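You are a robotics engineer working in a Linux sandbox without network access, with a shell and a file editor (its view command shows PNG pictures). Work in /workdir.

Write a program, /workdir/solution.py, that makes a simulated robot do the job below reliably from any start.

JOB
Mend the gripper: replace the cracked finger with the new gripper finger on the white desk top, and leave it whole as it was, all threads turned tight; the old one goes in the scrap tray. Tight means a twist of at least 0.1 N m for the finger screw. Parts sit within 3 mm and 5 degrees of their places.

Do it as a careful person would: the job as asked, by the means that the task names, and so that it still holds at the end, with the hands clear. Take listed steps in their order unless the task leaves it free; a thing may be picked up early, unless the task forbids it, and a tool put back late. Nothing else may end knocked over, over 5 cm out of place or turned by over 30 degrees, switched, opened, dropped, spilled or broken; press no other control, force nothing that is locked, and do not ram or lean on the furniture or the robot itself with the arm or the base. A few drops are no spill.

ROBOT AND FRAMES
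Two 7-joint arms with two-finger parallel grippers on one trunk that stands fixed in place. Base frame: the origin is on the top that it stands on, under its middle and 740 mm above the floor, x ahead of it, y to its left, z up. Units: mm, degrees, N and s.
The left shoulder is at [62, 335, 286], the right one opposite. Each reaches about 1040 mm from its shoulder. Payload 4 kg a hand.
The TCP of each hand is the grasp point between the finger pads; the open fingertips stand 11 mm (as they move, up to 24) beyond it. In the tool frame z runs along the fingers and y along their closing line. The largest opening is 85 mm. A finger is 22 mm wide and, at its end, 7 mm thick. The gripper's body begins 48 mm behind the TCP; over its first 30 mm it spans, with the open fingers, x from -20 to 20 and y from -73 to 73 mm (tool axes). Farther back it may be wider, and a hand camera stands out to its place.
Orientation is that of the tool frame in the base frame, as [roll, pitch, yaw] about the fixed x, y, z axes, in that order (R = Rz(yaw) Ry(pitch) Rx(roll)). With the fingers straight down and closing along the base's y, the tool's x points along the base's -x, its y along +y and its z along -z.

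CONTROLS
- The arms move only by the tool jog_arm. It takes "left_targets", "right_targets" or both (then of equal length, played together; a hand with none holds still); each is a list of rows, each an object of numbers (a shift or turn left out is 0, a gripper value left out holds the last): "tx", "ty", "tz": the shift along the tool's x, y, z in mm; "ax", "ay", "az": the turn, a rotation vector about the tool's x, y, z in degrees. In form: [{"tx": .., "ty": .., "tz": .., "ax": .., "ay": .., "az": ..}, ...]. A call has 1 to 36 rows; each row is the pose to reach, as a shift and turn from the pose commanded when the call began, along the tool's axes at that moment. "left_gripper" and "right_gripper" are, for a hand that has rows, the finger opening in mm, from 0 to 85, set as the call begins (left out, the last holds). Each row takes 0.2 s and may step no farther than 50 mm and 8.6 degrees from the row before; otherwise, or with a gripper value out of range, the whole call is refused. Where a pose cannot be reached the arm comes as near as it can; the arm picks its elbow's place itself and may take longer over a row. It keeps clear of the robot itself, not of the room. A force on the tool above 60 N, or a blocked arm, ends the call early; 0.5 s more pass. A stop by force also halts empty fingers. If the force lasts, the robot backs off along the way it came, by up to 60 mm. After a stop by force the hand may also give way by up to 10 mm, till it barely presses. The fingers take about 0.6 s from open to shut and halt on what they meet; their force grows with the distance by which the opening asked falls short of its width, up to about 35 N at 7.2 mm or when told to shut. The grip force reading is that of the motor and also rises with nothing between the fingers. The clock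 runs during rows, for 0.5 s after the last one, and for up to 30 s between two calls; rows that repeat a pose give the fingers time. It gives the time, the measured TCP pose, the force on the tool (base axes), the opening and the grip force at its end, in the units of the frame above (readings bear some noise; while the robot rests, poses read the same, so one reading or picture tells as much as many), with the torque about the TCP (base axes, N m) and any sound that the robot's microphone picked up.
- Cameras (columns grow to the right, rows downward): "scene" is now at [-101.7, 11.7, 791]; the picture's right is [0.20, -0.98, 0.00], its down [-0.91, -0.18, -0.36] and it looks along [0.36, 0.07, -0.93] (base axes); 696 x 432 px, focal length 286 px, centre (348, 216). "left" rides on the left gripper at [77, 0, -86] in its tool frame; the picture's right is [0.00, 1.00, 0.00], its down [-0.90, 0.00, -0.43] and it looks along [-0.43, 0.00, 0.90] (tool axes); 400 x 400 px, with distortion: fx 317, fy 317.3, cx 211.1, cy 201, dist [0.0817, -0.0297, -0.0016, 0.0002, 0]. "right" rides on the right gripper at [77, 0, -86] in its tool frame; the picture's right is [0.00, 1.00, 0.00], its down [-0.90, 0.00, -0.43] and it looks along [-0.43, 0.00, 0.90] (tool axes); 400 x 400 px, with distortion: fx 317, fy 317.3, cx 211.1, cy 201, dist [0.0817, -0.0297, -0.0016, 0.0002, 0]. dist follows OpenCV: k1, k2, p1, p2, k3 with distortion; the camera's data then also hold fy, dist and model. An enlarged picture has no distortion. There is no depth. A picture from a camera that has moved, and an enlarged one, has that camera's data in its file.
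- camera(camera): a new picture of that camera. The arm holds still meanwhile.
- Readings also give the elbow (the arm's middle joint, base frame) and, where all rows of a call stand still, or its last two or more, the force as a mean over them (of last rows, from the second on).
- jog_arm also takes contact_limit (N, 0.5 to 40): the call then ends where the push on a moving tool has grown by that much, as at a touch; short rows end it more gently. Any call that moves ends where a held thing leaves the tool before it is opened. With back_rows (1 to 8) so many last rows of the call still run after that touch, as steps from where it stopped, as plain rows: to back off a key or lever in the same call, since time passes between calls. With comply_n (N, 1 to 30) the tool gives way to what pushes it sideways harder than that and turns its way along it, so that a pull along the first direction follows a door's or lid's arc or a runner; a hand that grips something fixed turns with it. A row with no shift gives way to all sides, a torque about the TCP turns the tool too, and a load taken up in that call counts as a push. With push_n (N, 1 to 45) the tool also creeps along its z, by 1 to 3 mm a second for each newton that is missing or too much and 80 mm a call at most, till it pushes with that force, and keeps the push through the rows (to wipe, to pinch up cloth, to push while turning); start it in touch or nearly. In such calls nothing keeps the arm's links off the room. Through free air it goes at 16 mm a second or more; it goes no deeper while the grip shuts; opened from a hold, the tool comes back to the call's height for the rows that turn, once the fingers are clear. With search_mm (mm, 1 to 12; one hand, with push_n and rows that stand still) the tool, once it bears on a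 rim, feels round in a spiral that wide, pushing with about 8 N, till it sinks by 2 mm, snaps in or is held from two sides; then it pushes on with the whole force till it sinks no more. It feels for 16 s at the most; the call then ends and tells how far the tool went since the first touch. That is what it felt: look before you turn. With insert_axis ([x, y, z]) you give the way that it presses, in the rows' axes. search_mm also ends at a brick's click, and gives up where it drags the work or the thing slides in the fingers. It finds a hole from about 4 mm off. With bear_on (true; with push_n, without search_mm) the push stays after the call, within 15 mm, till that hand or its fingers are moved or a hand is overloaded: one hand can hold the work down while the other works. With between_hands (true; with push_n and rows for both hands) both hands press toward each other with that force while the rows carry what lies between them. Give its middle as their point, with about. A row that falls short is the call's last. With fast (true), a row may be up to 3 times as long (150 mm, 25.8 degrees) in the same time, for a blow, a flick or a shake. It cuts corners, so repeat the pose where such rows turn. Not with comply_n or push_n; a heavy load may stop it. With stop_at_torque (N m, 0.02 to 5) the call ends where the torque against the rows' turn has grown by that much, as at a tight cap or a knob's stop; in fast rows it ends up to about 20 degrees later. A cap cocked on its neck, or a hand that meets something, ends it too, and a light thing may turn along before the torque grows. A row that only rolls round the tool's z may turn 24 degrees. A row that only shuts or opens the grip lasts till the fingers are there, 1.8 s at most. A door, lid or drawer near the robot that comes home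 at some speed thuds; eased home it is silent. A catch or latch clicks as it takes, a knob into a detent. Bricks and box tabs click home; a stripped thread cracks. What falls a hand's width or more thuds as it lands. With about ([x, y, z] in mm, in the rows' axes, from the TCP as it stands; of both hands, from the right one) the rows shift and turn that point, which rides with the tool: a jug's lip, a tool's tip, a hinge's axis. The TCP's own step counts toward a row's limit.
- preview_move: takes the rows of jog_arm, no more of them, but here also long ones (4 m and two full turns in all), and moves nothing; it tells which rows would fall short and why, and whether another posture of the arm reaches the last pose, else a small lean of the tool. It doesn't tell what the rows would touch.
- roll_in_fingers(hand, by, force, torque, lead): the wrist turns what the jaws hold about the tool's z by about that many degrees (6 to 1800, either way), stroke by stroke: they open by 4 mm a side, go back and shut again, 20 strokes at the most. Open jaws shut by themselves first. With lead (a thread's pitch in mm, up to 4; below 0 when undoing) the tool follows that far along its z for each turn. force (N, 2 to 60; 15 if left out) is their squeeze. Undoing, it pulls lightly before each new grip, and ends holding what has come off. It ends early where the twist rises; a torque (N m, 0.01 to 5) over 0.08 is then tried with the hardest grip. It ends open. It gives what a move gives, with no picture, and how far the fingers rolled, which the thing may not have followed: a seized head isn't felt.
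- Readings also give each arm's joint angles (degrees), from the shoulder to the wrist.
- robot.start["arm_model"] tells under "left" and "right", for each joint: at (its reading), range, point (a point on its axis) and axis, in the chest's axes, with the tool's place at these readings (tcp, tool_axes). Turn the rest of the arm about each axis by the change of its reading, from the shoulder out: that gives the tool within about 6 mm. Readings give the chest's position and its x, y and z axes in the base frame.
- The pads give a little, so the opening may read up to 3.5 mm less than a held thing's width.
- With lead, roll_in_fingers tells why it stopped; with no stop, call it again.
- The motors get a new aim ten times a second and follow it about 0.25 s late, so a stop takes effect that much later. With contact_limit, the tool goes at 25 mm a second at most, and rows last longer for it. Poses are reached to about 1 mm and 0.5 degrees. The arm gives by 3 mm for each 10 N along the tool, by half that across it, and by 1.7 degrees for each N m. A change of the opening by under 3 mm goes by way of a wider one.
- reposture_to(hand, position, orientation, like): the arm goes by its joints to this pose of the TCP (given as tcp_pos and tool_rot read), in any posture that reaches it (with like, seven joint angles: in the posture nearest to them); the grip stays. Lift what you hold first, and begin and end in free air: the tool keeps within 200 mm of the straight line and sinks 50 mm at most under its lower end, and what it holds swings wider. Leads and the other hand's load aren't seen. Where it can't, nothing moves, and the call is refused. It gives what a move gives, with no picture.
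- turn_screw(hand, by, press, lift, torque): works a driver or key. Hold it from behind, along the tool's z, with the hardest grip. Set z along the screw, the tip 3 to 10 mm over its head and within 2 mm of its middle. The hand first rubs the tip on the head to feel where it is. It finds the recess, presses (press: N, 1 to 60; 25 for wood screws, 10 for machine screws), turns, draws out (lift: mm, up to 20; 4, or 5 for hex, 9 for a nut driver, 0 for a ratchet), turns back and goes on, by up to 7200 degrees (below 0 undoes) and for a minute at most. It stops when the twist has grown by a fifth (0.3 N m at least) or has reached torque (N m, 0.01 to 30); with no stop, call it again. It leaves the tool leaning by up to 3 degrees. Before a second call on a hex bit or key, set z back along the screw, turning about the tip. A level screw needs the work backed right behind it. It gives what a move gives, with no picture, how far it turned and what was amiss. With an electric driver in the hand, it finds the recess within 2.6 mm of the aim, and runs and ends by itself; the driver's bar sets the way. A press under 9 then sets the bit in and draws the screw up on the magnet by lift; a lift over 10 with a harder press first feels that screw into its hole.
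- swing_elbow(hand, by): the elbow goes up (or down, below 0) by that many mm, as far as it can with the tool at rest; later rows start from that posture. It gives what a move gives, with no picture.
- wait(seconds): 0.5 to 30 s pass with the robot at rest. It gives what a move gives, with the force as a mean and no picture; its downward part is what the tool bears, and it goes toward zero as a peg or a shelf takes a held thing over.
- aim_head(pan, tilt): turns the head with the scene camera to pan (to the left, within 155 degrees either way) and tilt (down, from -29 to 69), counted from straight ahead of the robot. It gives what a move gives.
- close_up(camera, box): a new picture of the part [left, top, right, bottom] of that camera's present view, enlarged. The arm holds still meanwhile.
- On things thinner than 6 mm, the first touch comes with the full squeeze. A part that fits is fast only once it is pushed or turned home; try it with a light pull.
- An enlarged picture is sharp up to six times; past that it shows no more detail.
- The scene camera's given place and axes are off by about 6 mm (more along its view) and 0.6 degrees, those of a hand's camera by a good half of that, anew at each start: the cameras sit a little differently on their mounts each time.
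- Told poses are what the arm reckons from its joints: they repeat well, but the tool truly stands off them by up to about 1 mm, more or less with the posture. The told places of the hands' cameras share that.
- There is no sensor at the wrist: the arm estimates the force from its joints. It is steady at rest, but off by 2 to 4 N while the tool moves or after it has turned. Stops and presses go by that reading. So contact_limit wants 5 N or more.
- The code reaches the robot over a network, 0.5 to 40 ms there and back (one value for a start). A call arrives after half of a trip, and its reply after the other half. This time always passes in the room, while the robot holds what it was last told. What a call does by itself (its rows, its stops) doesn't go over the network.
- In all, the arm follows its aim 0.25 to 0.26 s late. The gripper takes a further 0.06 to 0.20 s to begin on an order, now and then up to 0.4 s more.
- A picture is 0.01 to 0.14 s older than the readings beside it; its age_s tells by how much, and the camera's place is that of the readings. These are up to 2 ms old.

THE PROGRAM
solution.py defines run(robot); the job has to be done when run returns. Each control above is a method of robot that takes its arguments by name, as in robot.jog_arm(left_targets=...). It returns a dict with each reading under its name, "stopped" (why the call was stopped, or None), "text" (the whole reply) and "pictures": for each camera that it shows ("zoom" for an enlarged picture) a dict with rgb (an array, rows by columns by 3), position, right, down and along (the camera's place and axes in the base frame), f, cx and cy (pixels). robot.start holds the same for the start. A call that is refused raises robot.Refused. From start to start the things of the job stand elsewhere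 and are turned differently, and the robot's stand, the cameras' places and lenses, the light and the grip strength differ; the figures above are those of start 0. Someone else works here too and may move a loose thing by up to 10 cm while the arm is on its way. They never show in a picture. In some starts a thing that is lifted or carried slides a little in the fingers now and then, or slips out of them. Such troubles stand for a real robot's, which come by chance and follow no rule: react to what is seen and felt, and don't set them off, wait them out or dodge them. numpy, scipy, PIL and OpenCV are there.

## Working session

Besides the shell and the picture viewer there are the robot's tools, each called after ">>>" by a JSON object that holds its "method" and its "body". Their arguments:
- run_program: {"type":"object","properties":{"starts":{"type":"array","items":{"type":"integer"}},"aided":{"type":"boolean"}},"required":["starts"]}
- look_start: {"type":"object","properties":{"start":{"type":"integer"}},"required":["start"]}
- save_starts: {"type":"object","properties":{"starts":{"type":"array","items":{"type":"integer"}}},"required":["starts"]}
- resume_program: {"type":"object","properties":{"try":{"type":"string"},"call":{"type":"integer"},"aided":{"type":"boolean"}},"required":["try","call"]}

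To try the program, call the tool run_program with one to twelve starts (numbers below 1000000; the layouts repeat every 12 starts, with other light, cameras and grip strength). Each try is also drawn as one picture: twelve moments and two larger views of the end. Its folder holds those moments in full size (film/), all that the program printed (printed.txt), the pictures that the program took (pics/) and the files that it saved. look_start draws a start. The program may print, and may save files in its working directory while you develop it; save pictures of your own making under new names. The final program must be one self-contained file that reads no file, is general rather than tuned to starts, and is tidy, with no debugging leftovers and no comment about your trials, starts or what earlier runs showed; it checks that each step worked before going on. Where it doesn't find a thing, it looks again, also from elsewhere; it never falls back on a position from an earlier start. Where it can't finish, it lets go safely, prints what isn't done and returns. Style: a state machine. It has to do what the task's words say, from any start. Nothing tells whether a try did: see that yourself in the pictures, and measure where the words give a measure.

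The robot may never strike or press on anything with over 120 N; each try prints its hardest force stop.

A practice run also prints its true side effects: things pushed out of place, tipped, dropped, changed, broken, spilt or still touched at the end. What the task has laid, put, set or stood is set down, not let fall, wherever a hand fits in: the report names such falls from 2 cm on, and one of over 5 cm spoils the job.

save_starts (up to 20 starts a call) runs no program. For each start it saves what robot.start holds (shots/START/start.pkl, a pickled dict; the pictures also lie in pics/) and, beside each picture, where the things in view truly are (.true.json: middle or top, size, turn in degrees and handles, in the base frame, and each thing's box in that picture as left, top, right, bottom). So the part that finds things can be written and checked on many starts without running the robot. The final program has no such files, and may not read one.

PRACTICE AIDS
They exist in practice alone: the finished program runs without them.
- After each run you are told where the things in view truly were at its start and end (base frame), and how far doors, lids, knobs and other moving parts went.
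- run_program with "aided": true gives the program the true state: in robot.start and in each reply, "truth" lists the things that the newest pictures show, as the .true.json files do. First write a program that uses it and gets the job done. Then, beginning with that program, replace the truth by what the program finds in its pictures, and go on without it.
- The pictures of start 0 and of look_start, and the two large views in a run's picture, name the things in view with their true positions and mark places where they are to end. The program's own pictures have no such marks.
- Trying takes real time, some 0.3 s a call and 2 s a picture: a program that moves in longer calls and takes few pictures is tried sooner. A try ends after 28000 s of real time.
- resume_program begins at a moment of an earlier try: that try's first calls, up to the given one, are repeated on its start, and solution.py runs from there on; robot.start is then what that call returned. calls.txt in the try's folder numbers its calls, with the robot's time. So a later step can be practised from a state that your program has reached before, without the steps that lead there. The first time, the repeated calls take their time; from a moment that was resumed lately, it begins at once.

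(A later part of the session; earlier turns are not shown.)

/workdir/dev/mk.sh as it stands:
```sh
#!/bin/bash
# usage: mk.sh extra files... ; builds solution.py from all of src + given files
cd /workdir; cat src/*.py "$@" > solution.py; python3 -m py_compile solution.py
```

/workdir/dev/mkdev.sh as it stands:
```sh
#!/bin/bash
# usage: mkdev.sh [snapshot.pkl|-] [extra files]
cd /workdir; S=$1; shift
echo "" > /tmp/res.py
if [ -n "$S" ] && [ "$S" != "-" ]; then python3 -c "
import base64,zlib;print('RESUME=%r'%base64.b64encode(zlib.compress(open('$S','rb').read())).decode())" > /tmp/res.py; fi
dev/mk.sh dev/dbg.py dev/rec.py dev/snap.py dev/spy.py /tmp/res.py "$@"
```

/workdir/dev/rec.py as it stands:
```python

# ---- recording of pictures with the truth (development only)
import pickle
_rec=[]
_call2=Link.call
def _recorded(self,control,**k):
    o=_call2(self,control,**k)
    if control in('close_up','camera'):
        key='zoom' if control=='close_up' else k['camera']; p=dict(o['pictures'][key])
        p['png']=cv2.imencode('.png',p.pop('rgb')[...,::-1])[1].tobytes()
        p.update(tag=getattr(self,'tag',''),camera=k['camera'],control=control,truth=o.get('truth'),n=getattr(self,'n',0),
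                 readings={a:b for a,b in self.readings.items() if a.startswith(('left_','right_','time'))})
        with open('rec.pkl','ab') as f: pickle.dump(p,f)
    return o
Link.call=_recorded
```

```bash
cd /workdir && python3 dev/q5.py | tail -1; sed -n 1,200p src/c_vision.py | grep -n "def " ; grep -n "def find_loose_fingers" -A28 src/c_vision.py
```

```text
5.291884316425934 right 14 [243.55 116.45  17.71] 10.944352388381958
5:def camera_pose(picture):
10:def smoothed(mask, operation, width):
18:    def __init__(self, picture, correction, white):
29:    def mask(self, colour):
35:    def pixels(self, points):
39:    def ray(self, pixel):
42:    def ground(self, pixel, height):
47:    def pixel_size(self, point):
50:    def sample(self, image, points):
55:    def blobs(self, mask, height, least, most, span=0.0, whole=True):
61:        def within(patches, smallest):
78:    def __init__(self, name, link, carrier=np.eye(4)):
87:    def view(self, picture):
90:    def picture(self, low, high):
94:    def wide(self):
101:    def close(self, carrier, point, half):
108:    def panorama(self, corners):
128:def prism(profile, width):
132:def rod(profile):
136:def resting(solids, rotation):
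172:    def __init__(self, view, pixels, margin):
183:    def draw(self, pose, parts):
191:    def overlap(self, drawing):
194:    def middle(self, drawing):
200:def descend(misfit, guess, steps):
251:def find_loose_fingers(view, colour, seat):
252-    """Fingers on the seat, in the tray or on the desk, but not the gripper's other one."""
253-    def off_the_gripper(pose):
254-        middles = [apply(mounted, (-10, 0, 18)) for mounted in (seat, seat @ OTHER_FINGER)]
255-        return norm(view.ground(view.pixels(apply(pose, (-10, 0, 18))), middles[0][2]) - middles).min() > 40
256-
257-    def amid_red(pose):
258-        middle = apply(pose, (-10, 0, 18))
259-        around = middle * (1, 1, 0) + rings((22, 32), 15)
260-        red, bare = view.sample(view.mask("red"), around).mean(), view.sample(view.mask("pale"), around).mean()
261-        return red > max(bare, 0.15)
262-
263-    found = [(score, pose) for score, pose in find_fingers(view, colour, POCKET_FLOOR, FINGER_RESTS[:1])
264-             if distance(pose, seat) < 30]
265-    for height in (0.0, TRAY_FLOOR):
266-        found += [(score, pose) for score, pose in find_fingers(view, colour, height)
267-                  if off_the_gripper(pose) and amid_red(pose) == (height == TRAY_FLOOR)]
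268-    return found
269-
270-
271-def find_trays(view):
272-    blobs = view.blobs(view.mask("red"), 15, 10000, 24000, whole=False)
273-    return [match(view, blob, TRAY, [turn()], 0.0) for blob in blobs]
274-
275-
276-def find_mounts(view):
277-    """Poses of a mounted tan finger that faces an orange one."""
278-    tan = view.mask("tan")
279-    found = []
```

```bash
cd /workdir && rm -rf dev/src_062 && cp -r src dev/src_062 && dev/mkdev.sh -
```

```text
(no output)
```

>>> {"method": "run_program", "body": {"starts": [106,109,111,114,115,116,117,118,119,120,122,123], "aided": true}}

```text
start 106: the program ran to its end; ended at 1148 s after 619 calls; force stops 0; side effects: gr driver on the floor; picture: runs/062_start106/film.png
truly, at the start (base frame, mm): gripper finger middle [193.0, -88.0, 35.0], turned 64.0 degrees; gripper finger middle [110.0, -29.0, 109.0], turned -90.0 degrees; cracked finger middle [110.0, 69.0, 109.0], turned 90.0 degrees; scrap tray top [41.0, -184.0, 4.0], turned -178.0 degrees; screw holder middle [266.0, -21.0, 7.0], turned 93.0 degrees; cross screwdriver middle [233.0, 220.0, 15.0], turned -148.0 degrees
truly, at the end (base frame, mm): gripper finger middle [110.0, 69.0, 109.0], turned 90.0 degrees; gripper finger middle [110.0, -29.0, 109.0], turned -90.0 degrees; finger screw middle [110.0, -27.0, 77.0], turned 90.0 degrees; finger screw middle [110.0, -49.0, 77.0], turned 90.0 degrees; cracked finger middle [40.0, -184.0, 39.0], turned 179.0 degrees; scrap tray top [41.0, -184.0, 4.0], turned -178.0 degrees
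== pick_driver call 38 t 86 cpu 6
GOT screwdriver left DRIVER_GRASPS[12] op 26.5 at [249. 227.  30.] stopover False
== pass_driver call 49 t 108 cpu 7
== undo_screws call 59 t 129 cpu 8
TIP [ -1.06   1.06 155.29] collar -0.77 op 28.9 azimuth 90 ok True pads [-0.6  0.   0. ]
== take_old_finger call 213 t 473 cpu 9
GOT old finger left UPRIGHT_GRASPS[1] op 22.1 at [110.  44. 149.] stopover False
== take_new_finger call 238 t 512 cpu 13
GOT new finger left UPRIGHT_GRASPS[5] op 22.4 at [ 180. -113.   74.] stopover False
== take_screw call 258 t 543 cpu 14
== take_screw call 292 t 597 cpu 16
== tighten_screws call 319 t 645 cpu 18
tighten_screws: the screwdriver has slipped out of the fingers
find_lost: the screwdriver is nowhere to be seen
find_lost: the screwdriver is nowhere to be seen
find_lost: the screwdriver is nowhere to be seen
== give_up call 471 t 905 cpu 37
find_lost: the screwdriver is nowhere to be seen
find_lost: the screwdriver is nowhere to be seen
find_lost: the screwdriver is nowhere to be seen
== give_up call 618 t 1146 cpu 52
Not done: tighten both screws; check that both screws are tight; check the work; put the screwdriver back.
end call 619 t 1148.4

start 109: the program ran to its end; ended at 1011 s after 508 calls; force stops 0; side effects: none; picture: runs/062_start109/film.png
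truly, at the start (base frame, mm): gripper finger middle [44.0, 112.0, 35.0], turned -66.0 degrees; gripper finger middle [190.0, 29.0, 109.0], turned 90.0 degrees; cracked finger middle [190.0, -69.0, 109.0], turned -90.0 degrees; scrap tray top [213.0, 232.0, 4.0], turned -92.0 degrees; leaflet middle [464.0, -40.0, 133.0], turned -83.0 degrees; tape measure middle [760.0, 440.0, 33.0], turned 115.0 degrees; cross screwdriver middle [209.0, -229.0, 15.0], turned -33.0 degrees; screw holder middle [91.0, -64.0, 7.0], turned -70.0 degrees
truly, at the end (base frame, mm): gripper finger middle [190.0, -69.0, 109.0], turned -90.0 degrees; gripper finger middle [190.0, 29.0, 109.0], turned 90.0 degrees; finger screw middle [190.0, -67.0, 77.0], turned 85.0 degrees; finger screw middle [190.0, -89.0, 77.0], turned -171.0 degrees; cracked finger middle [213.0, 232.0, 39.0], turned -30.0 degrees; scrap tray top [213.0, 232.0, 4.0], turned -92.0 degrees; leaflet middle [464.0, -40.0, 133.0], turned -83.0 degrees; safety goggles middle [530.0, -460.0, 37.0], turned -105.0 degrees
== pick_driver call 39 t 83 cpu 7
GOT screwdriver right DRIVER_GRASPS[22] op 26.5 at [ 202. -220.   30.] stopover False
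== pass_driver call 50 t 102 cpu 9
== undo_screws call 60 t 122 cpu 9
TIP [ -1.33  -0.37 155.7 ] collar 0.54 op 28.8 azimuth -90 ok True pads [ 1.4 -0.   0. ]
== take_old_finger call 211 t 475 cpu 10
GOT old finger right UPRIGHT_GRASPS[0] op 22.0 at [190. -43. 149.] stopover False
== take_new_finger call 234 t 518 cpu 13
GOT new finger right UPRIGHT_GRASPS[1] op 22.0 at [ 33. 136.  74.] stopover False
== take_screw call 255 t 552 cpu 15
== take_screw call 277 t 577 cpu 17
== tighten_screws call 300 t 605 cpu 20
TIP [ -2.03  -0.5  155.8 ] collar 0.02 op 28.8 azimuth -90 ok True pads [ 1. -0.  0.]
== check_screws call 449 t 931 cpu 21
TIP [ -2.73  -0.71 155.88] collar -0.45 op 28.8 azimuth -90 ok True pads [ 0.6 -0.   0. ]
== pass_driver_back call 482 t 969 cpu 22
== lay_driver call 492 t 991 cpu 22
The gripper is mended.
end call 508 t 1011.2

start 111: the program ran to its end; ended at 1146 s after 580 calls; force stops 0; side effects: none; picture: runs/062_start111/film.png
truly, at the start (base frame, mm): gripper finger middle [309.0, -158.0, 35.0], turned -145.0 degrees; gripper finger middle [190.0, -171.0, 109.0], turned 90.0 degrees; cracked finger middle [190.0, -269.0, 109.0], turned -90.0 degrees; scrap tray top [211.0, 25.0, 4.0], turned 62.0 degrees; leaflet middle [512.0, -175.0, 133.0], turned -81.0 degrees; safety goggles middle [530.0, -660.0, 37.0], turned -105.0 degrees; tape measure middle [760.0, 240.0, 33.0], turned 115.0 degrees; leaflet middle [841.0, -220.0, 133.0], turned 90.0 degrees; cross screwdriver middle [110.0, -446.0, 15.0], turned -23.0 degrees; scrap tray middle [211.0, 25.0, 14.0], turned 62.0 degrees
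truly, at the end (base frame, mm): gripper finger middle [190.0, -269.0, 109.0], turned -90.0 degrees; gripper finger middle [190.0, -171.0, 109.0], turned 90.0 degrees; finger screw middle [190.0, -151.0, 77.0], turned -90.0 degrees; finger screw middle [190.0, -267.0, 77.0], turned -78.0 degrees; finger screw middle [190.0, -289.0, 77.0], turned 173.0 degrees; cracked finger middle [208.0, 29.0, 39.0], turned 151.0 degrees; scrap tray top [211.0, 26.0, 4.0], turned 62.0 degrees
   REFUSED reposture_to reposture_to was refused: it found no way there; nothing moved
   REFUSED reposture_to reposture_to was refused: it found no way there; nothing moved
   REFUSED reposture_to reposture_to was refused: it found no way there; nothing moved
   REFUSED reposture_to reposture_to was refused: it found no way there; nothing moved
== pick_driver call 43 t 85 cpu 6
GOT screwdriver right DRIVER_GRASPS[60] op 27.4 at [ 107. -444.   28.] stopover False
== pass_driver call 54 t 106 cpu 8
== undo_screws call 66 t 132 cpu 8
TIP [  1.87  -0.96 155.41] collar -0.74 op 29.2 azimuth 10 ok True pads [-1.9 -0.   0. ]
== take_old_finger call 223 t 496 cpu 10
GOT old finger right UPRIGHT_GRASPS[9] op 22.0 at [ 190. -237.  147.] stopover False
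== take_new_finger call 247 t 538 cpu 13
GOT new finger right UPRIGHT_GRASPS[5] op 22.0 at [ 333. -141.   74.] stopover False
== pass_driver_back call 265 t 565 cpu 14
== lay_driver call 275 t 589 cpu 15
GOT new finger left UPRIGHT_GRASPS[0] op 22.0 at [ 189. -245.  149.] stopover False
== take_screw call 301 t 632 cpu 17
== take_screw call 324 t 665 cpu 19
== pick_driver call 348 t 700 cpu 21
GOT screwdriver right DRIVER_GRASPS[60] op 27.4 at [ 107. -443.   27.] stopover False
== pass_driver call 359 t 716 cpu 22
== tighten_screws call 370 t 742 cpu 23
TIP [  3.21  -0.72 155.78] collar -0.55 op 28.8 azimuth 10 ok True pads [-2.3 -0.   0.1]
== check_screws call 516 t 1058 cpu 24
TIP [  4.55  -0.82 155.65] collar -0.47 op 28.8 azimuth 10 ok True pads [-2.8 -0.   0.2]
== pass_driver_back call 547 t 1097 cpu 25
== lay_driver call 559 t 1123 cpu 25
The gripper is mended.
end call 576 t 1146.2

start 114: the program ran to its end; ended at 1015 s after 539 calls; force stops 0; side effects: none; picture: runs/062_start114/film.png
truly, at the start (base frame, mm): gripper finger middle [126.0, 57.0, 35.0], turned -124.0 degrees; gripper finger middle [190.0, -71.0, 109.0], turned 90.0 degrees; cracked finger middle [190.0, -169.0, 109.0], turned -90.0 degrees; scrap tray top [253.0, 94.0, 4.0], turned 113.0 degrees; leaflet middle [499.0, -184.0, 133.0], turned -101.0 degrees; cross screwdriver middle [226.0, -271.0, 15.0], turned -25.0 degrees; leaflet middle [841.0, -120.0, 133.0], turned 90.0 degrees; scrap tray middle [253.0, 94.0, 14.0], turned 113.0 degrees; safety goggles middle [530.0, -560.0, 37.0], turned -105.0 degrees
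truly, at the end (base frame, mm): gripper finger middle [190.0, -169.0, 109.0], turned -90.0 degrees; gripper finger middle [190.0, -71.0, 109.0], turned 90.0 degrees; cracked finger middle [253.0, 94.0, 39.0], turned -29.0 degrees; scrap tray top [253.0, 94.0, 4.0], turned 113.0 degrees
== pick_driver call 37 t 81 cpu 8
GOT screwdriver left DRIVER_GRASPS[0] op 27.2 at [ 212. -265.   28.] stopover False
== pass_driver call 49 t 102 cpu 9
== undo_screws call 60 t 127 cpu 10
TIP [  0.87  -0.65 155.9 ] collar 0.28 op 28.7 azimuth -10 ok True pads [ 0. -0.  0.]
== take_old_finger call 213 t 477 cpu 11
GOT old finger left UPRIGHT_GRASPS[0] op 21.9 at [ 190. -144.  149.] stopover False
== take_new_finger call 236 t 511 cpu 15
GOT new finger left UPRIGHT_GRASPS[0] op 21.9 at [140.  77.  75.] stopover False
GOT new finger left UPRIGHT_GRASPS[0] op 21.9 at [ 190. -146.  149.] stopover False
== take_screw call 267 t 549 cpu 17
== take_screw call 290 t 576 cpu 20
== tighten_screws call 315 t 609 cpu 22
TIP [  0.06  -0.63 157.3 ] collar 0.06 op 28.7 azimuth -10 ok True pads [ 0.1 -0.   0. ]
tighten_screws: the screwdriver does not find the recess
== tighten_screws call 335 t 632 cpu 23
TIP [  0.38  -0.48 155.5 ] collar -0.22 op 28.7 azimuth -10 ok True pads [-0.5 -0.   0. ]
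== check_screws call 480 t 934 cpu 24
TIP [  0.27  -0.48 155.5 ] collar -0.08 op 28.7 azimuth -10 ok True pads [-0.2 -0.   0. ]
== pass_driver_back call 511 t 973 cpu 24
== lay_driver call 521 t 993 cpu 25
The gripper is mended.
end call 539 t 1014.9

start 115: the program ran to its end; ended at 1034 s after 530 calls; force stops 0; side effects: none; picture: runs/062_start115/film.png
truly, at the start (base frame, mm): gripper finger middle [83.0, 78.0, 35.0], turned -1.0 degrees; gripper finger middle [140.0, -21.0, 109.0], turned 90.0 degrees; cracked finger middle [140.0, -119.0, 109.0], turned -90.0 degrees; scrap tray top [208.0, 186.0, 4.0], turned -101.0 degrees; leaflet middle [442.0, -60.0, 133.0], turned -80.0 degrees; scrap tray middle [208.0, 186.0, 14.0], turned -101.0 degrees; safety goggles middle [480.0, -510.0, 37.0], turned -105.0 degrees
truly, at the end (base frame, mm): gripper finger middle [140.0, -119.0, 109.0], turned -90.0 degrees; gripper finger middle [140.0, -21.0, 109.0], turned 90.0 degrees; finger screw middle [140.0, -23.0, 77.0], turned -90.0 degrees; finger screw middle [140.0, -117.0, 77.0], turned -165.0 degrees; finger screw middle [140.0, -139.0, 77.0], turned -165.0 degrees; cracked finger middle [206.0, 187.0, 39.0], turned -30.0 degrees; scrap tray top [208.0, 186.0, 4.0], turned -101.0 degrees
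== pick_driver call 38 t 82 cpu 8
GOT screwdriver left DRIVER_GRASPS[22] op 26.5 at [  81. -219.   30.] stopover False
== pass_driver call 48 t 100 cpu 9
== undo_screws call 58 t 126 cpu 10
TIP [  0.08   2.54 156.38] collar 0.08 op 28.9 azimuth 10 ok True pads [0.1 0.  0. ]
== take_old_finger call 214 t 473 cpu 11
GOT old finger left UPRIGHT_GRASPS[2] op 22.1 at [140. -98. 148.] stopover False
== take_new_finger call 237 t 505 cpu 13
GOT new finger left FALLEN_GRASPS[16] op 13.6 at [58. 73. 66.] stopover [268.5 -48.5   0. ] yaw -45.0 tilt 0
== stop_over call 247 t 529 cpu 21
== take_new_finger call 256 t 552 cpu 22
GOT new finger left UPRIGHT_GRASPS[0] op 22.1 at [252. -32.  75.] stopover False
== take_screw call 276 t 580 cpu 24
== take_screw call 300 t 612 cpu 26
== tighten_screws call 325 t 647 cpu 29
TIP [ -0.66   0.5  155.5 ] collar 0.00 op 28.9 azimuth 10 ok True pads [0.3 0.  0. ]
== check_screws call 472 t 948 cpu 30
TIP [ -0.86   0.17 155.7 ] collar -0.21 op 28.9 azimuth 10 ok True pads [0.1 0.  0. ]
== pass_driver_back call 503 t 983 cpu 31
== lay_driver call 513 t 1007 cpu 31
The gripper is mended.
end call 530 t 1033.9

start 116: the program ran to its end; ended at 1139 s after 598 calls; force stops 0; side effects: none; picture: runs/062_start116/film.png
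truly, at the start (base frame, mm): gripper finger middle [530.0, -202.0, 35.0], turned 33.0 degrees; gripper finger middle [410.0, 71.0, 109.0], turned -90.0 degrees; finger screw middle [410.0, 73.0, 77.0], turned 90.0 degrees; finger screw middle [410.0, 51.0, 77.0], turned 90.0 degrees; finger screw middle [410.0, 167.0, 77.0], turned 90.0 degrees; finger screw middle [410.0, 189.0, 77.0], turned 90.0 degrees; cracked finger middle [410.0, 169.0, 109.0], turned 90.0 degrees; scrap tray top [370.0, -132.0, 4.0], turned 91.0 degrees; cross screwdriver middle [408.0, 358.0, 15.0], turned -173.0 degrees; leaflet middle [189.0, 39.0, 133.0], turned 87.0 degrees; screw holder middle [564.0, 54.0, 7.0], turned 64.0 degrees; scrap tray middle [370.0, -132.0, 14.0], turned 91.0 degrees
truly, at the end (base frame, mm): gripper finger middle [410.0, 169.0, 109.0], turned 90.0 degrees; gripper finger middle [410.0, 71.0, 109.0], turned -90.0 degrees; finger screw middle [410.0, 73.0, 77.0], turned 90.0 degrees; finger screw middle [410.0, 51.0, 77.0], turned 90.0 degrees; finger screw middle [410.0, 167.0, 77.0], turned -17.0 degrees; finger screw middle [410.0, 189.0, 77.0], turned 55.0 degrees; cracked finger middle [380.0, -125.0, 39.0], turned 32.0 degrees; scrap tray top [371.0, -132.0, 4.0], turned 91.0 degrees; safety goggles middle [70.0, 560.0, 37.0], turned 75.0 degrees
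== pick_driver call 37 t 78 cpu 6
GOT screwdriver right DRIVER_GRASPS[22] op 26.7 at [419. 358.  30.] stopover False
pick_driver: the screwdriver has slipped out of the fingers
FIT 0.99 [488.03 445.3   15.  ] [-0.92 -0.38 -0.04]
== pick_driver call 62 t 112 cpu 9
GOT screwdriver right DRIVER_GRASPS[42] op 27.9 at [401. 407.  30.] stopover False
== pass_driver call 73 t 133 cpu 11
pass_driver: the screwdriver has slipped out of the fingers
FIT 0.98 [454.56 227.91  20.29] [-0.98  0.17 -0.1 ]
== pick_driver call 87 t 156 cpu 13
GOT screwdriver left DRIVER_GRASPS[4] op 26.1 at [371. 248.  29.] stopover False
== pass_driver call 97 t 179 cpu 15
pass_driver: the screwdriver's handle did not enter the jaws
FIT 0.96 [489.86 327.85  21.  ] [ 0.53 -0.84 -0.11]
== pick_driver call 126 t 235 cpu 18
GOT screwdriver right DRIVER_GRASPS[4] op 27.9 at [531. 252.  30.] stopover False
== pass_driver call 137 t 260 cpu 20
== undo_screws call 147 t 281 cpu 21
TIP [  0.93  -0.64 155.2 ] collar -0.53 op 28.8 azimuth 50 ok True pads [-1.2 -0.   0. ]
== take_old_finger call 306 t 635 cpu 22
GOT old finger right UPRIGHT_GRASPS[0] op 21.9 at [410. 144. 149.] stopover False
== take_new_finger call 329 t 671 cpu 26
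GOT new finger right UPRIGHT_GRASPS[0] op 21.9 at [ 509. -215.   75.] stopover False
== take_screw call 348 t 693 cpu 28
== take_screw call 372 t 725 cpu 30
== tighten_screws call 395 t 753 cpu 33
TIP [  1.1    0.41 155.1 ] collar -0.26 op 28.8 azimuth 50 ok True pads [-0.9  0.   0. ]
== check_screws call 540 t 1054 cpu 34
TIP [  1.88   0.08 154.89] collar 0.12 op 28.8 azimuth 50 ok True pads [-0.7  0.   0. ]
== pass_driver_back call 571 t 1088 cpu 35
== lay_driver call 581 t 1112 cpu 35
The gripper is mended.
end call 598 t 1138.9

start 117: the program ran to its end; ended at 1038 s after 552 calls; force stops 0; side effects: none; picture: runs/062_start117/film.png
truly, at the start (base frame, mm): gripper finger middle [98.0, 194.0, 35.0], turned 15.0 degrees; gripper finger middle [190.0, 29.0, 109.0], turned 90.0 degrees; cracked finger middle [190.0, -69.0, 109.0], turned -90.0 degrees; scrap tray top [243.0, 173.0, 4.0], turned -105.0 degrees; leaflet middle [460.0, -114.0, 133.0], turned -98.0 degrees; scrap tray middle [243.0, 173.0, 14.0], turned -105.0 degrees; cross screwdriver middle [210.0, -186.0, 15.0], turned -13.0 degrees
truly, at the end (base frame, mm): gripper finger middle [190.0, -69.0, 109.0], turned -90.0 degrees; gripper finger middle [190.0, 29.0, 109.0], turned 90.0 degrees; finger screw middle [190.0, -67.0, 77.0], turned -117.0 degrees; finger screw middle [190.0, -89.0, 77.0], turned -123.0 degrees; cracked finger middle [248.0, 173.0, 39.0], turned -30.0 degrees; scrap tray top [243.0, 173.0, 4.0], turned -105.0 degrees; leaflet middle [460.0, -114.0, 133.0], turned -98.0 degrees; safety goggles middle [530.0, -460.0, 37.0], turned -105.0 degrees
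== pick_driver call 39 t 83 cpu 8
GOT screwdriver right DRIVER_GRASPS[40] op 27.2 at [ 204. -184.   28.] stopover False
== pass_driver call 50 t 102 cpu 10
== undo_screws call 60 t 123 cpu 10
TIP [ -0.16   0.52 155.8 ] collar -0.16 op 28.9 azimuth -90 ok True pads [-0.2  0.   0. ]
TIP [  0.07   0.01 155.6 ] collar -0.24 op 30.8 azimuth -90 ok True pads [-0.4  0.   0. ]
== take_old_finger call 229 t 474 cpu 12
GOT old finger right UPRIGHT_GRASPS[1] op 22.0 at [191. -43. 149.] stopover False
== take_new_finger call 253 t 511 cpu 16
GOT new finger right UPRIGHT_GRASPS[5] op 22.4 at [ 71. 186.  74.] stopover False
GOT new finger right UPRIGHT_GRASPS[1] op 22.0 at [191. -44. 149.] stopover False
GOT new finger right UPRIGHT_GRASPS[1] op 22.0 at [191. -45. 149.] stopover False
GOT new finger right UPRIGHT_GRASPS[1] op 22.0 at [191. -44. 149.] stopover False
== take_screw call 304 t 589 cpu 20
== take_screw call 327 t 615 cpu 22
== tighten_screws call 350 t 644 cpu 24
TIP [  0.83   0.77 155.8 ] collar -0.53 op 28.9 azimuth -90 ok True pads [-1.2  0.   0. ]
== check_screws call 497 t 959 cpu 26
TIP [ -0.38   0.36 155.51] collar -1.06 op 29.3 azimuth -90 ok True pads [-1.4  0.   0. ]
== pass_driver_back call 528 t 1002 cpu 26
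== lay_driver call 536 t 1018 cpu 27
The gripper is mended.
end call 552 t 1037.3

start 118: the program ran to its end; ended at 1084 s after 520 calls; force stops 0; side effects: none; picture: runs/062_start118/film.png
truly, at the start (base frame, mm): gripper finger middle [193.0, -88.0, 35.0], turned 64.0 degrees; gripper finger middle [110.0, -29.0, 109.0], turned -90.0 degrees; cracked finger middle [110.0, 69.0, 109.0], turned 90.0 degrees; scrap tray top [41.0, -184.0, 4.0], turned -178.0 degrees; screw holder middle [266.0, -21.0, 7.0], turned 93.0 degrees; cross screwdriver middle [233.0, 220.0, 15.0], turned -148.0 degrees
truly, at the end (base frame, mm): gripper finger middle [110.0, 69.0, 109.0], turned 90.0 degrees; gripper finger middle [110.0, -29.0, 109.0], turned -90.0 degrees; finger screw middle [110.0, -27.0, 77.0], turned 90.0 degrees; finger screw middle [110.0, -49.0, 77.0], turned 90.0 degrees; cracked finger middle [40.0, -185.0, 39.0], turned 179.0 degrees; scrap tray top [41.0, -184.0, 4.0], turned -178.0 degrees; cross screwdriver middle [235.0, 221.0, 15.0], turned -148.0 degrees
== pick_driver call 38 t 84 cpu 7
GOT screwdriver left DRIVER_GRASPS[12] op 26.5 at [250. 227.  30.] stopover False
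== pass_driver call 49 t 107 cpu 8
== undo_screws call 59 t 128 cpu 9
TIP [  0.61   1.14 156.4 ] collar -0.25 op 28.8 azimuth 90 ok True pads [-0.6  0.   0. ]
== take_old_finger call 220 t 501 cpu 10
GOT old finger left UPRIGHT_GRASPS[1] op 22.1 at [110.  44. 149.] stopover False
== take_new_finger call 243 t 538 cpu 13
GOT new finger left UPRIGHT_GRASPS[5] op 22.1 at [ 181. -113.   74.] stopover False
== take_screw call 263 t 569 cpu 15
== take_screw call 288 t 623 cpu 17
== tighten_screws call 313 t 678 cpu 20
TIP [ -0.25  -0.26 155.81] collar -0.75 op 28.8 azimuth 90 ok True pads [-1. -0.  0.]
== check_screws call 462 t 1000 cpu 21
TIP [ -1.46  -1.18 155.1 ] collar -1.56 op 28.8 azimuth 90 ok True pads [-1.6 -0.   0. ]
== pass_driver_back call 493 t 1038 cpu 22
== lay_driver call 504 t 1061 cpu 22
The gripper is mended.
end call 520 t 1084.0

start 119: the program ran to its end; ended at 1051 s after 529 calls; force stops 0; side effects: none; picture: runs/062_start119/film.png
truly, at the start (base frame, mm): gripper finger middle [222.0, -95.0, 35.0], turned -131.0 degrees; gripper finger middle [110.0, -29.0, 109.0], turned -90.0 degrees; cracked finger middle [110.0, 69.0, 109.0], turned 90.0 degrees; scrap tray top [53.0, -170.0, 4.0], turned 95.0 degrees; screw holder middle [244.0, 67.0, 7.0], turned 103.0 degrees; cross screwdriver middle [226.0, 225.0, 15.0], turned 161.0 degrees
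truly, at the end (base frame, mm): gripper finger middle [110.0, 69.0, 109.0], turned 90.0 degrees; gripper finger middle [110.0, -29.0, 109.0], turned -90.0 degrees; finger screw middle [110.0, -27.0, 77.0], turned 90.0 degrees; finger screw middle [110.0, -49.0, 77.0], turned 90.0 degrees; cracked finger middle [48.0, -170.0, 39.0], turned 150.0 degrees; scrap tray top [53.0, -170.0, 4.0], turned 95.0 degrees; cross screwdriver middle [230.0, 223.0, 15.0], turned 161.0 degrees
== pick_driver call 38 t 83 cpu 6
GOT screwdriver left DRIVER_GRASPS[10] op 27.4 at [243. 218.  29.] stopover False
== pass_driver call 49 t 107 cpu 7
== undo_screws call 59 t 130 cpu 8
TIP [ -1.49   0.99 155.89] collar -0.00 op 29.2 azimuth 90 ok True pads [0.7 0.  0. ]
undo_screws: the screwdriver has shifted in the jaws
== undo_screws call 197 t 446 cpu 9
TIP [ -4.67   0.19 155.83] collar -1.51 op 28.9 azimuth 90 ok True pads [-0.1  0.   0.1]
== take_old_finger call 233 t 514 cpu 10
GOT old finger left UPRIGHT_GRASPS[1] op 21.8 at [110.  42. 149.] stopover False
== take_new_finger call 257 t 551 cpu 13
GOT new finger left UPRIGHT_GRASPS[5] op 22.6 at [240. -74.  75.] stopover False
== take_screw call 277 t 581 cpu 15
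== take_screw call 300 t 617 cpu 17
== tighten_screws call 325 t 657 cpu 19
TIP [ -5.05  -0.55 155.61] collar -1.44 op 28.9 azimuth 90 ok True pads [ 0.2 -0.   0.1]
== check_screws call 471 t 964 cpu 21
TIP [ -5.77  -0.22 155.59] collar -1.72 op 28.9 azimuth 90 ok True pads [ 0.1 -0.   0.1]
== pass_driver_back call 502 t 1001 cpu 21
== lay_driver call 513 t 1025 cpu 22
The gripper is mended.
end call 529 t 1050.6

start 120: the program ran to its end; ended at 1046 s after 513 calls; force stops 0; side effects: none; picture: runs/062_start120/film.png
truly, at the start (base frame, mm): gripper finger middle [174.0, -121.0, 35.0], turned 86.0 degrees; gripper finger middle [110.0, -29.0, 109.0], turned -90.0 degrees; cracked finger middle [110.0, 69.0, 109.0], turned 90.0 degrees; scrap tray top [45.0, -176.0, 4.0], turned 39.0 degrees; screw holder middle [247.0, 50.0, 7.0], turned 54.0 degrees; cross screwdriver middle [191.0, 181.0, 15.0], turned 179.0 degrees
truly, at the end (base frame, mm): gripper finger middle [110.0, 69.0, 109.0], turned 90.0 degrees; gripper finger middle [110.0, -29.0, 109.0], turned -90.0 degrees; finger screw middle [110.0, -27.0, 77.0], turned 90.0 degrees; finger screw middle [110.0, -49.0, 77.0], turned 90.0 degrees; cracked finger middle [43.0, -174.0, 39.0], turned 149.0 degrees; scrap tray top [45.0, -176.0, 4.0], turned 39.0 degrees
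== pick_driver call 38 t 85 cpu 6
GOT screwdriver left DRIVER_GRASPS[12] op 26.4 at [208. 177.  30.] stopover False
== pass_driver call 49 t 107 cpu 7
== undo_screws call 59 t 128 cpu 8
TIP [ -0.82  -0.66 156.9 ] collar 1.09 op 28.8 azimuth 90 ok True pads [ 2. -0.  0.]
== take_old_finger call 215 t 478 cpu 9
GOT old finger left UPRIGHT_GRASPS[1] op 22.0 at [111.  44. 149.] stopover False
== take_new_finger call 240 t 517 cpu 13
GOT new finger left UPRIGHT_GRASPS[1] op 22.0 at [ 173. -146.   74.] stopover False
== take_screw call 260 t 548 cpu 15
== take_screw call 283 t 585 cpu 17
== tighten_screws call 308 t 627 cpu 19
TIP [ -1.73  -1.16 156.59] collar 0.31 op 29.2 azimuth 90 ok True pads [ 1.2 -0.   0. ]
== check_screws call 456 t 944 cpu 21
TIP [ -2.96  -1.65 156.26] collar -0.25 op 29.2 azimuth 90 ok True pads [ 1.  -0.   0.1]
== pass_driver_back call 489 t 987 cpu 21
== lay_driver call 497 t 1010 cpu 25
The gripper is mended.
end call 513 t 1045.8

start 122: the program ran to its end; ended at 1026 s after 549 calls; force stops 0; side effects: none; picture: runs/062_start122/film.png
truly, at the start (base frame, mm): gripper finger middle [116.0, -109.0, 35.0], turned -176.0 degrees; gripper finger middle [190.0, -171.0, 109.0], turned 90.0 degrees; cracked finger middle [190.0, -269.0, 109.0], turned -90.0 degrees; scrap tray top [246.0, 14.0, 4.0], turned -85.0 degrees; safety goggles middle [530.0, -660.0, 37.0], turned -105.0 degrees; leaflet middle [485.0, -238.0, 133.0], turned -83.0 degrees; cross screwdriver middle [189.0, -438.0, 15.0], turned -2.0 degrees; scrap tray middle [246.0, 14.0, 14.0], turned -85.0 degrees
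truly, at the end (base frame, mm): gripper finger middle [190.0, -269.0, 109.0], turned -90.0 degrees; gripper finger middle [190.0, -171.0, 109.0], turned 90.0 degrees; finger screw middle [190.0, -151.0, 77.0], turned -90.0 degrees; finger screw middle [190.0, -267.0, 77.0], turned -124.0 degrees; finger screw middle [190.0, -289.0, 77.0], turned 157.0 degrees; cracked finger middle [247.0, 15.0, 39.0], turned -150.0 degrees; scrap tray top [246.0, 14.0, 4.0], turned -85.0 degrees; cross screwdriver middle [187.0, -438.0, 15.0], turned -1.0 degrees
== pick_driver call 43 t 80 cpu 6
GOT screwdriver left DRIVER_GRASPS[2] op 26.5 at [ 175. -434.   31.] stopover False
== pass_driver call 55 t 107 cpu 8
== undo_screws call 66 t 134 cpu 8
TIP [ -0.    1.  155.9] collar -0.30 op 28.8 azimuth -50 ok True pads [-0.4  0.   0. ]
undo_screws: the screwdriver has shifted in the jaws
== undo_screws call 143 t 298 cpu 9
TIP [  1.66   0.61 155.49] collar 0.37 op 28.8 azimuth -50 ok True pads [-0.2  0.   0. ]
== take_old_finger call 246 t 515 cpu 10
GOT old finger left UPRIGHT_GRASPS[0] op 22.0 at [ 190. -244.  149.] stopover False
== take_new_finger call 269 t 548 cpu 13
GOT new finger left UPRIGHT_GRASPS[0] op 22.0 at [ 142. -107.   76.] stopover False
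GOT new finger left UPRIGHT_GRASPS[0] op 22.0 at [ 191. -246.  149.] stopover False
== take_screw call 299 t 584 cpu 15
== take_screw call 323 t 615 cpu 17
== tighten_screws call 346 t 646 cpu 20
TIP [  2.2    0.36 155.39] collar 1.06 op 28.8 azimuth -50 ok True pads [0.5 0.  0. ]
== check_screws call 491 t 950 cpu 21
TIP [  2.84   0.71 155.47] collar 1.24 op 28.8 azimuth -50 ok True pads [0.5 0.  0. ]
== pass_driver_back call 522 t 983 cpu 22
== lay_driver call 532 t 1001 cpu 22
The gripper is mended.
end call 549 t 1026.0

start 123: the program ran to its end; ended at 1100 s after 576 calls; force stops 0; side effects: none; picture: runs/062_start123/film.png
truly, at the start (base frame, mm): gripper finger middle [309.0, -158.0, 35.0], turned -145.0 degrees; gripper finger middle [190.0, -171.0, 109.0], turned 90.0 degrees; cracked finger middle [190.0, -269.0, 109.0], turned -90.0 degrees; scrap tray top [211.0, 25.0, 4.0], turned 62.0 degrees; safety goggles middle [530.0, -660.0, 37.0], turned -105.0 degrees; leaflet middle [512.0, -175.0, 133.0], turned -81.0 degrees; scrap tray middle [211.0, 25.0, 14.0], turned 62.0 degrees
truly, at the end (base frame, mm): gripper finger middle [190.0, -269.0, 109.0], turned -90.0 degrees; gripper finger middle [190.0, -171.0, 109.0], turned 90.0 degrees; finger screw middle [190.0, -151.0, 77.0], turned -90.0 degrees; finger screw middle [190.0, -267.0, 77.0], turned 91.0 degrees; finger screw middle [190.0, -289.0, 77.0], turned -166.0 degrees; cracked finger middle [206.0, 30.0, 39.0], turned 150.0 degrees; scrap tray top [211.0, 25.0, 4.0], turned 62.0 degrees
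   REFUSED reposture_to reposture_to was refused: it found no way there; nothing moved
   REFUSED reposture_to reposture_to was refused: it found no way there; nothing moved
   REFUSED reposture_to reposture_to was refused: it found no way there; nothing moved
   REFUSED reposture_to reposture_to was refused: it found no way there; nothing moved
== pick_driver call 44 t 84 cpu 6
GOT screwdriver right DRIVER_GRASPS[60] op 27.3 at [ 106. -443.   28.] stopover False
== pass_driver call 55 t 103 cpu 8
== undo_screws call 66 t 129 cpu 9
TIP [  3.91   0.07 155.86] collar 1.39 op 29.3 azimuth 10 ok True pads [0.2 0.  0. ]
== take_old_finger call 217 t 468 cpu 10
GOT old finger right UPRIGHT_GRASPS[9] op 22.0 at [ 190. -238.  147.] stopover False
== take_new_finger call 241 t 510 cpu 13
GOT new finger right UPRIGHT_GRASPS[5] op 22.0 at [ 332. -141.   75.] stopover False
== pass_driver_back call 259 t 537 cpu 15
== lay_driver call 269 t 561 cpu 16
GOT new finger left UPRIGHT_GRASPS[0] op 22.0 at [ 190. -243.  149.] stopover False
== take_screw call 295 t 603 cpu 17
== take_screw call 318 t 635 cpu 19
== pick_driver call 342 t 669 cpu 20
GOT screwdriver right DRIVER_GRASPS[60] op 27.3 at [ 104. -441.   27.] stopover False
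== pass_driver call 353 t 684 cpu 21
== tighten_screws call 364 t 710 cpu 23
TIP [  2.38  -0.13 156.18] collar 0.71 op 28.7 azimuth 10 ok True pads [-0.1 -0.   0. ]
== check_screws call 510 t 1017 cpu 24
TIP [  3.71  -0.18 155.96] collar 1.14 op 28.7 azimuth 10 ok True pads [-0. -0.  0.]
== pass_driver_back call 541 t 1054 cpu 24
== lay_driver call 553 t 1076 cpu 25
The gripper is mended.
end call 572 t 1099.9
```

```bash
cd /workdir; grep -n -B14 -A4 "has slipped" runs/062_start106/log.txt | cut -c1-200 | head -40; grep -E "reposture" runs/062_start106/log.txt | awk '$1>200 && $1<322' | cut -c1-150
```

```text
478-  314 jog_a t 637.7 l [109.8, 92.5, 107.8] [179.9, 0.2, -89.9] F [0.5, 0.5, 4.9] op 10.9 33.1 q [36, 22, -53, 138, 32, 33, -24]   
479-PRESS short 1.80
480-  315 jog_a t 638.4 l [109.8, 92.5, 107.8] [179.9, 0.1, -89.8] F [0.4, -0.5, -0.4] op 10.9 32.8 q [35, 22, -53, 138, 32, 33, -24]   
481-  316 jog_a t 639.5 l [109.8, 92.5, 107.8] [179.9, 0.1, -89.8] F [1.3, -0.1, -1.5] op 22.4 0.0 q [35, 22, -53, 138, 32, 33, -24]   
482-  317 jog_a t 640.7 l [109.3, 91.6, 197.0] [180.0, 0.0, -89.8] F [2.1, 1.2, -1.1] op 22.4 0.1 q [5, 7, -77, 128, 9, 51, 2]   
483-== count_screws call 317 t 641 cpu 18
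484-  318 repos t 645.4 l [109.7, 78.8, 185.5] [-179.7, -0.1, -10.1] F [0.1, 1.6, -2.1] op 22.4 0.0 q [70, 4, -10, 128, 1, 48, -70] like [79, 3, 0, 129, 0, 48, -69]  
485-  319 close_up left t None
486-CIRC [[-0.08, -0.25], [-0.03, -0.45]] [0.64 0.58]
487-== tighten_screws call 319 t 645 cpu 18
488-  320 repos t 650.0 l [299.9, 330.0, 430.1] [-180.0, -0.2, -0.2] F [-0.3, 1.1, -1.1] op 22.4 0.0 q [1, -10, 1, 93, 0, 97, 0] like [0, -10, 0, 93, 0, 97, 0]  
489-  321 repos t 652.0 r [194.4, -299.2, 258.5] [-180.0, -0.1, 0.2] F [1.6, -0.4, -2.4] op 28.9 32.5 q [-6, -22, -11, 132, -4, 70, -2] like [-6, -23, -11, 132, -4, 70, -3]  
490-  322 repos t 654.2 r [165.9, -173.0, 279.2] [179.9, -0.1, 30.1] F [2.7, -0.6, -2.5] op 28.9 32.8 q [28, -16, -20, 124, -5, 71, -15] like [29, -16, -19, 124, -5, 71, -16]  
491-  323 repos t 657.0 r [162.9, 6.2, 439.0] [-179.6, -0.1, 90.2] F [1.1, -2.1, -1.2] op 0.0 26.1 q [71, 6, -2, 76, 0, 98, 17] like [73, 5, 0, 77, 0, 98, 18]  ['heard: thud']
492:tighten_screws: the screwdriver has slipped out of the fingers
493-== recover call 323 t 657 cpu 19
494-  324 jog_a t 658.1 r [162.8, 6.4, 439.1] [-179.6, -0.1, 90.2] F [-0.1, -1.0, -0.2] op 20.1 0.0 q [71, 6, -2, 76, 0, 98, 17]   ['heard: thud, thud']
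495-== find_lost call 324 t 658 cpu 19
496-  325 repos t 661.9 r [377.0, -290.5, 430.1] [180.0, -0.1, 7.0] F [0.5, 0.6, -0.9] op 20.1 0.1 q [23, 0, 17, 84, 0, 96, 0] like [7, 1, 0, 83, 0, 96, 0]  
```

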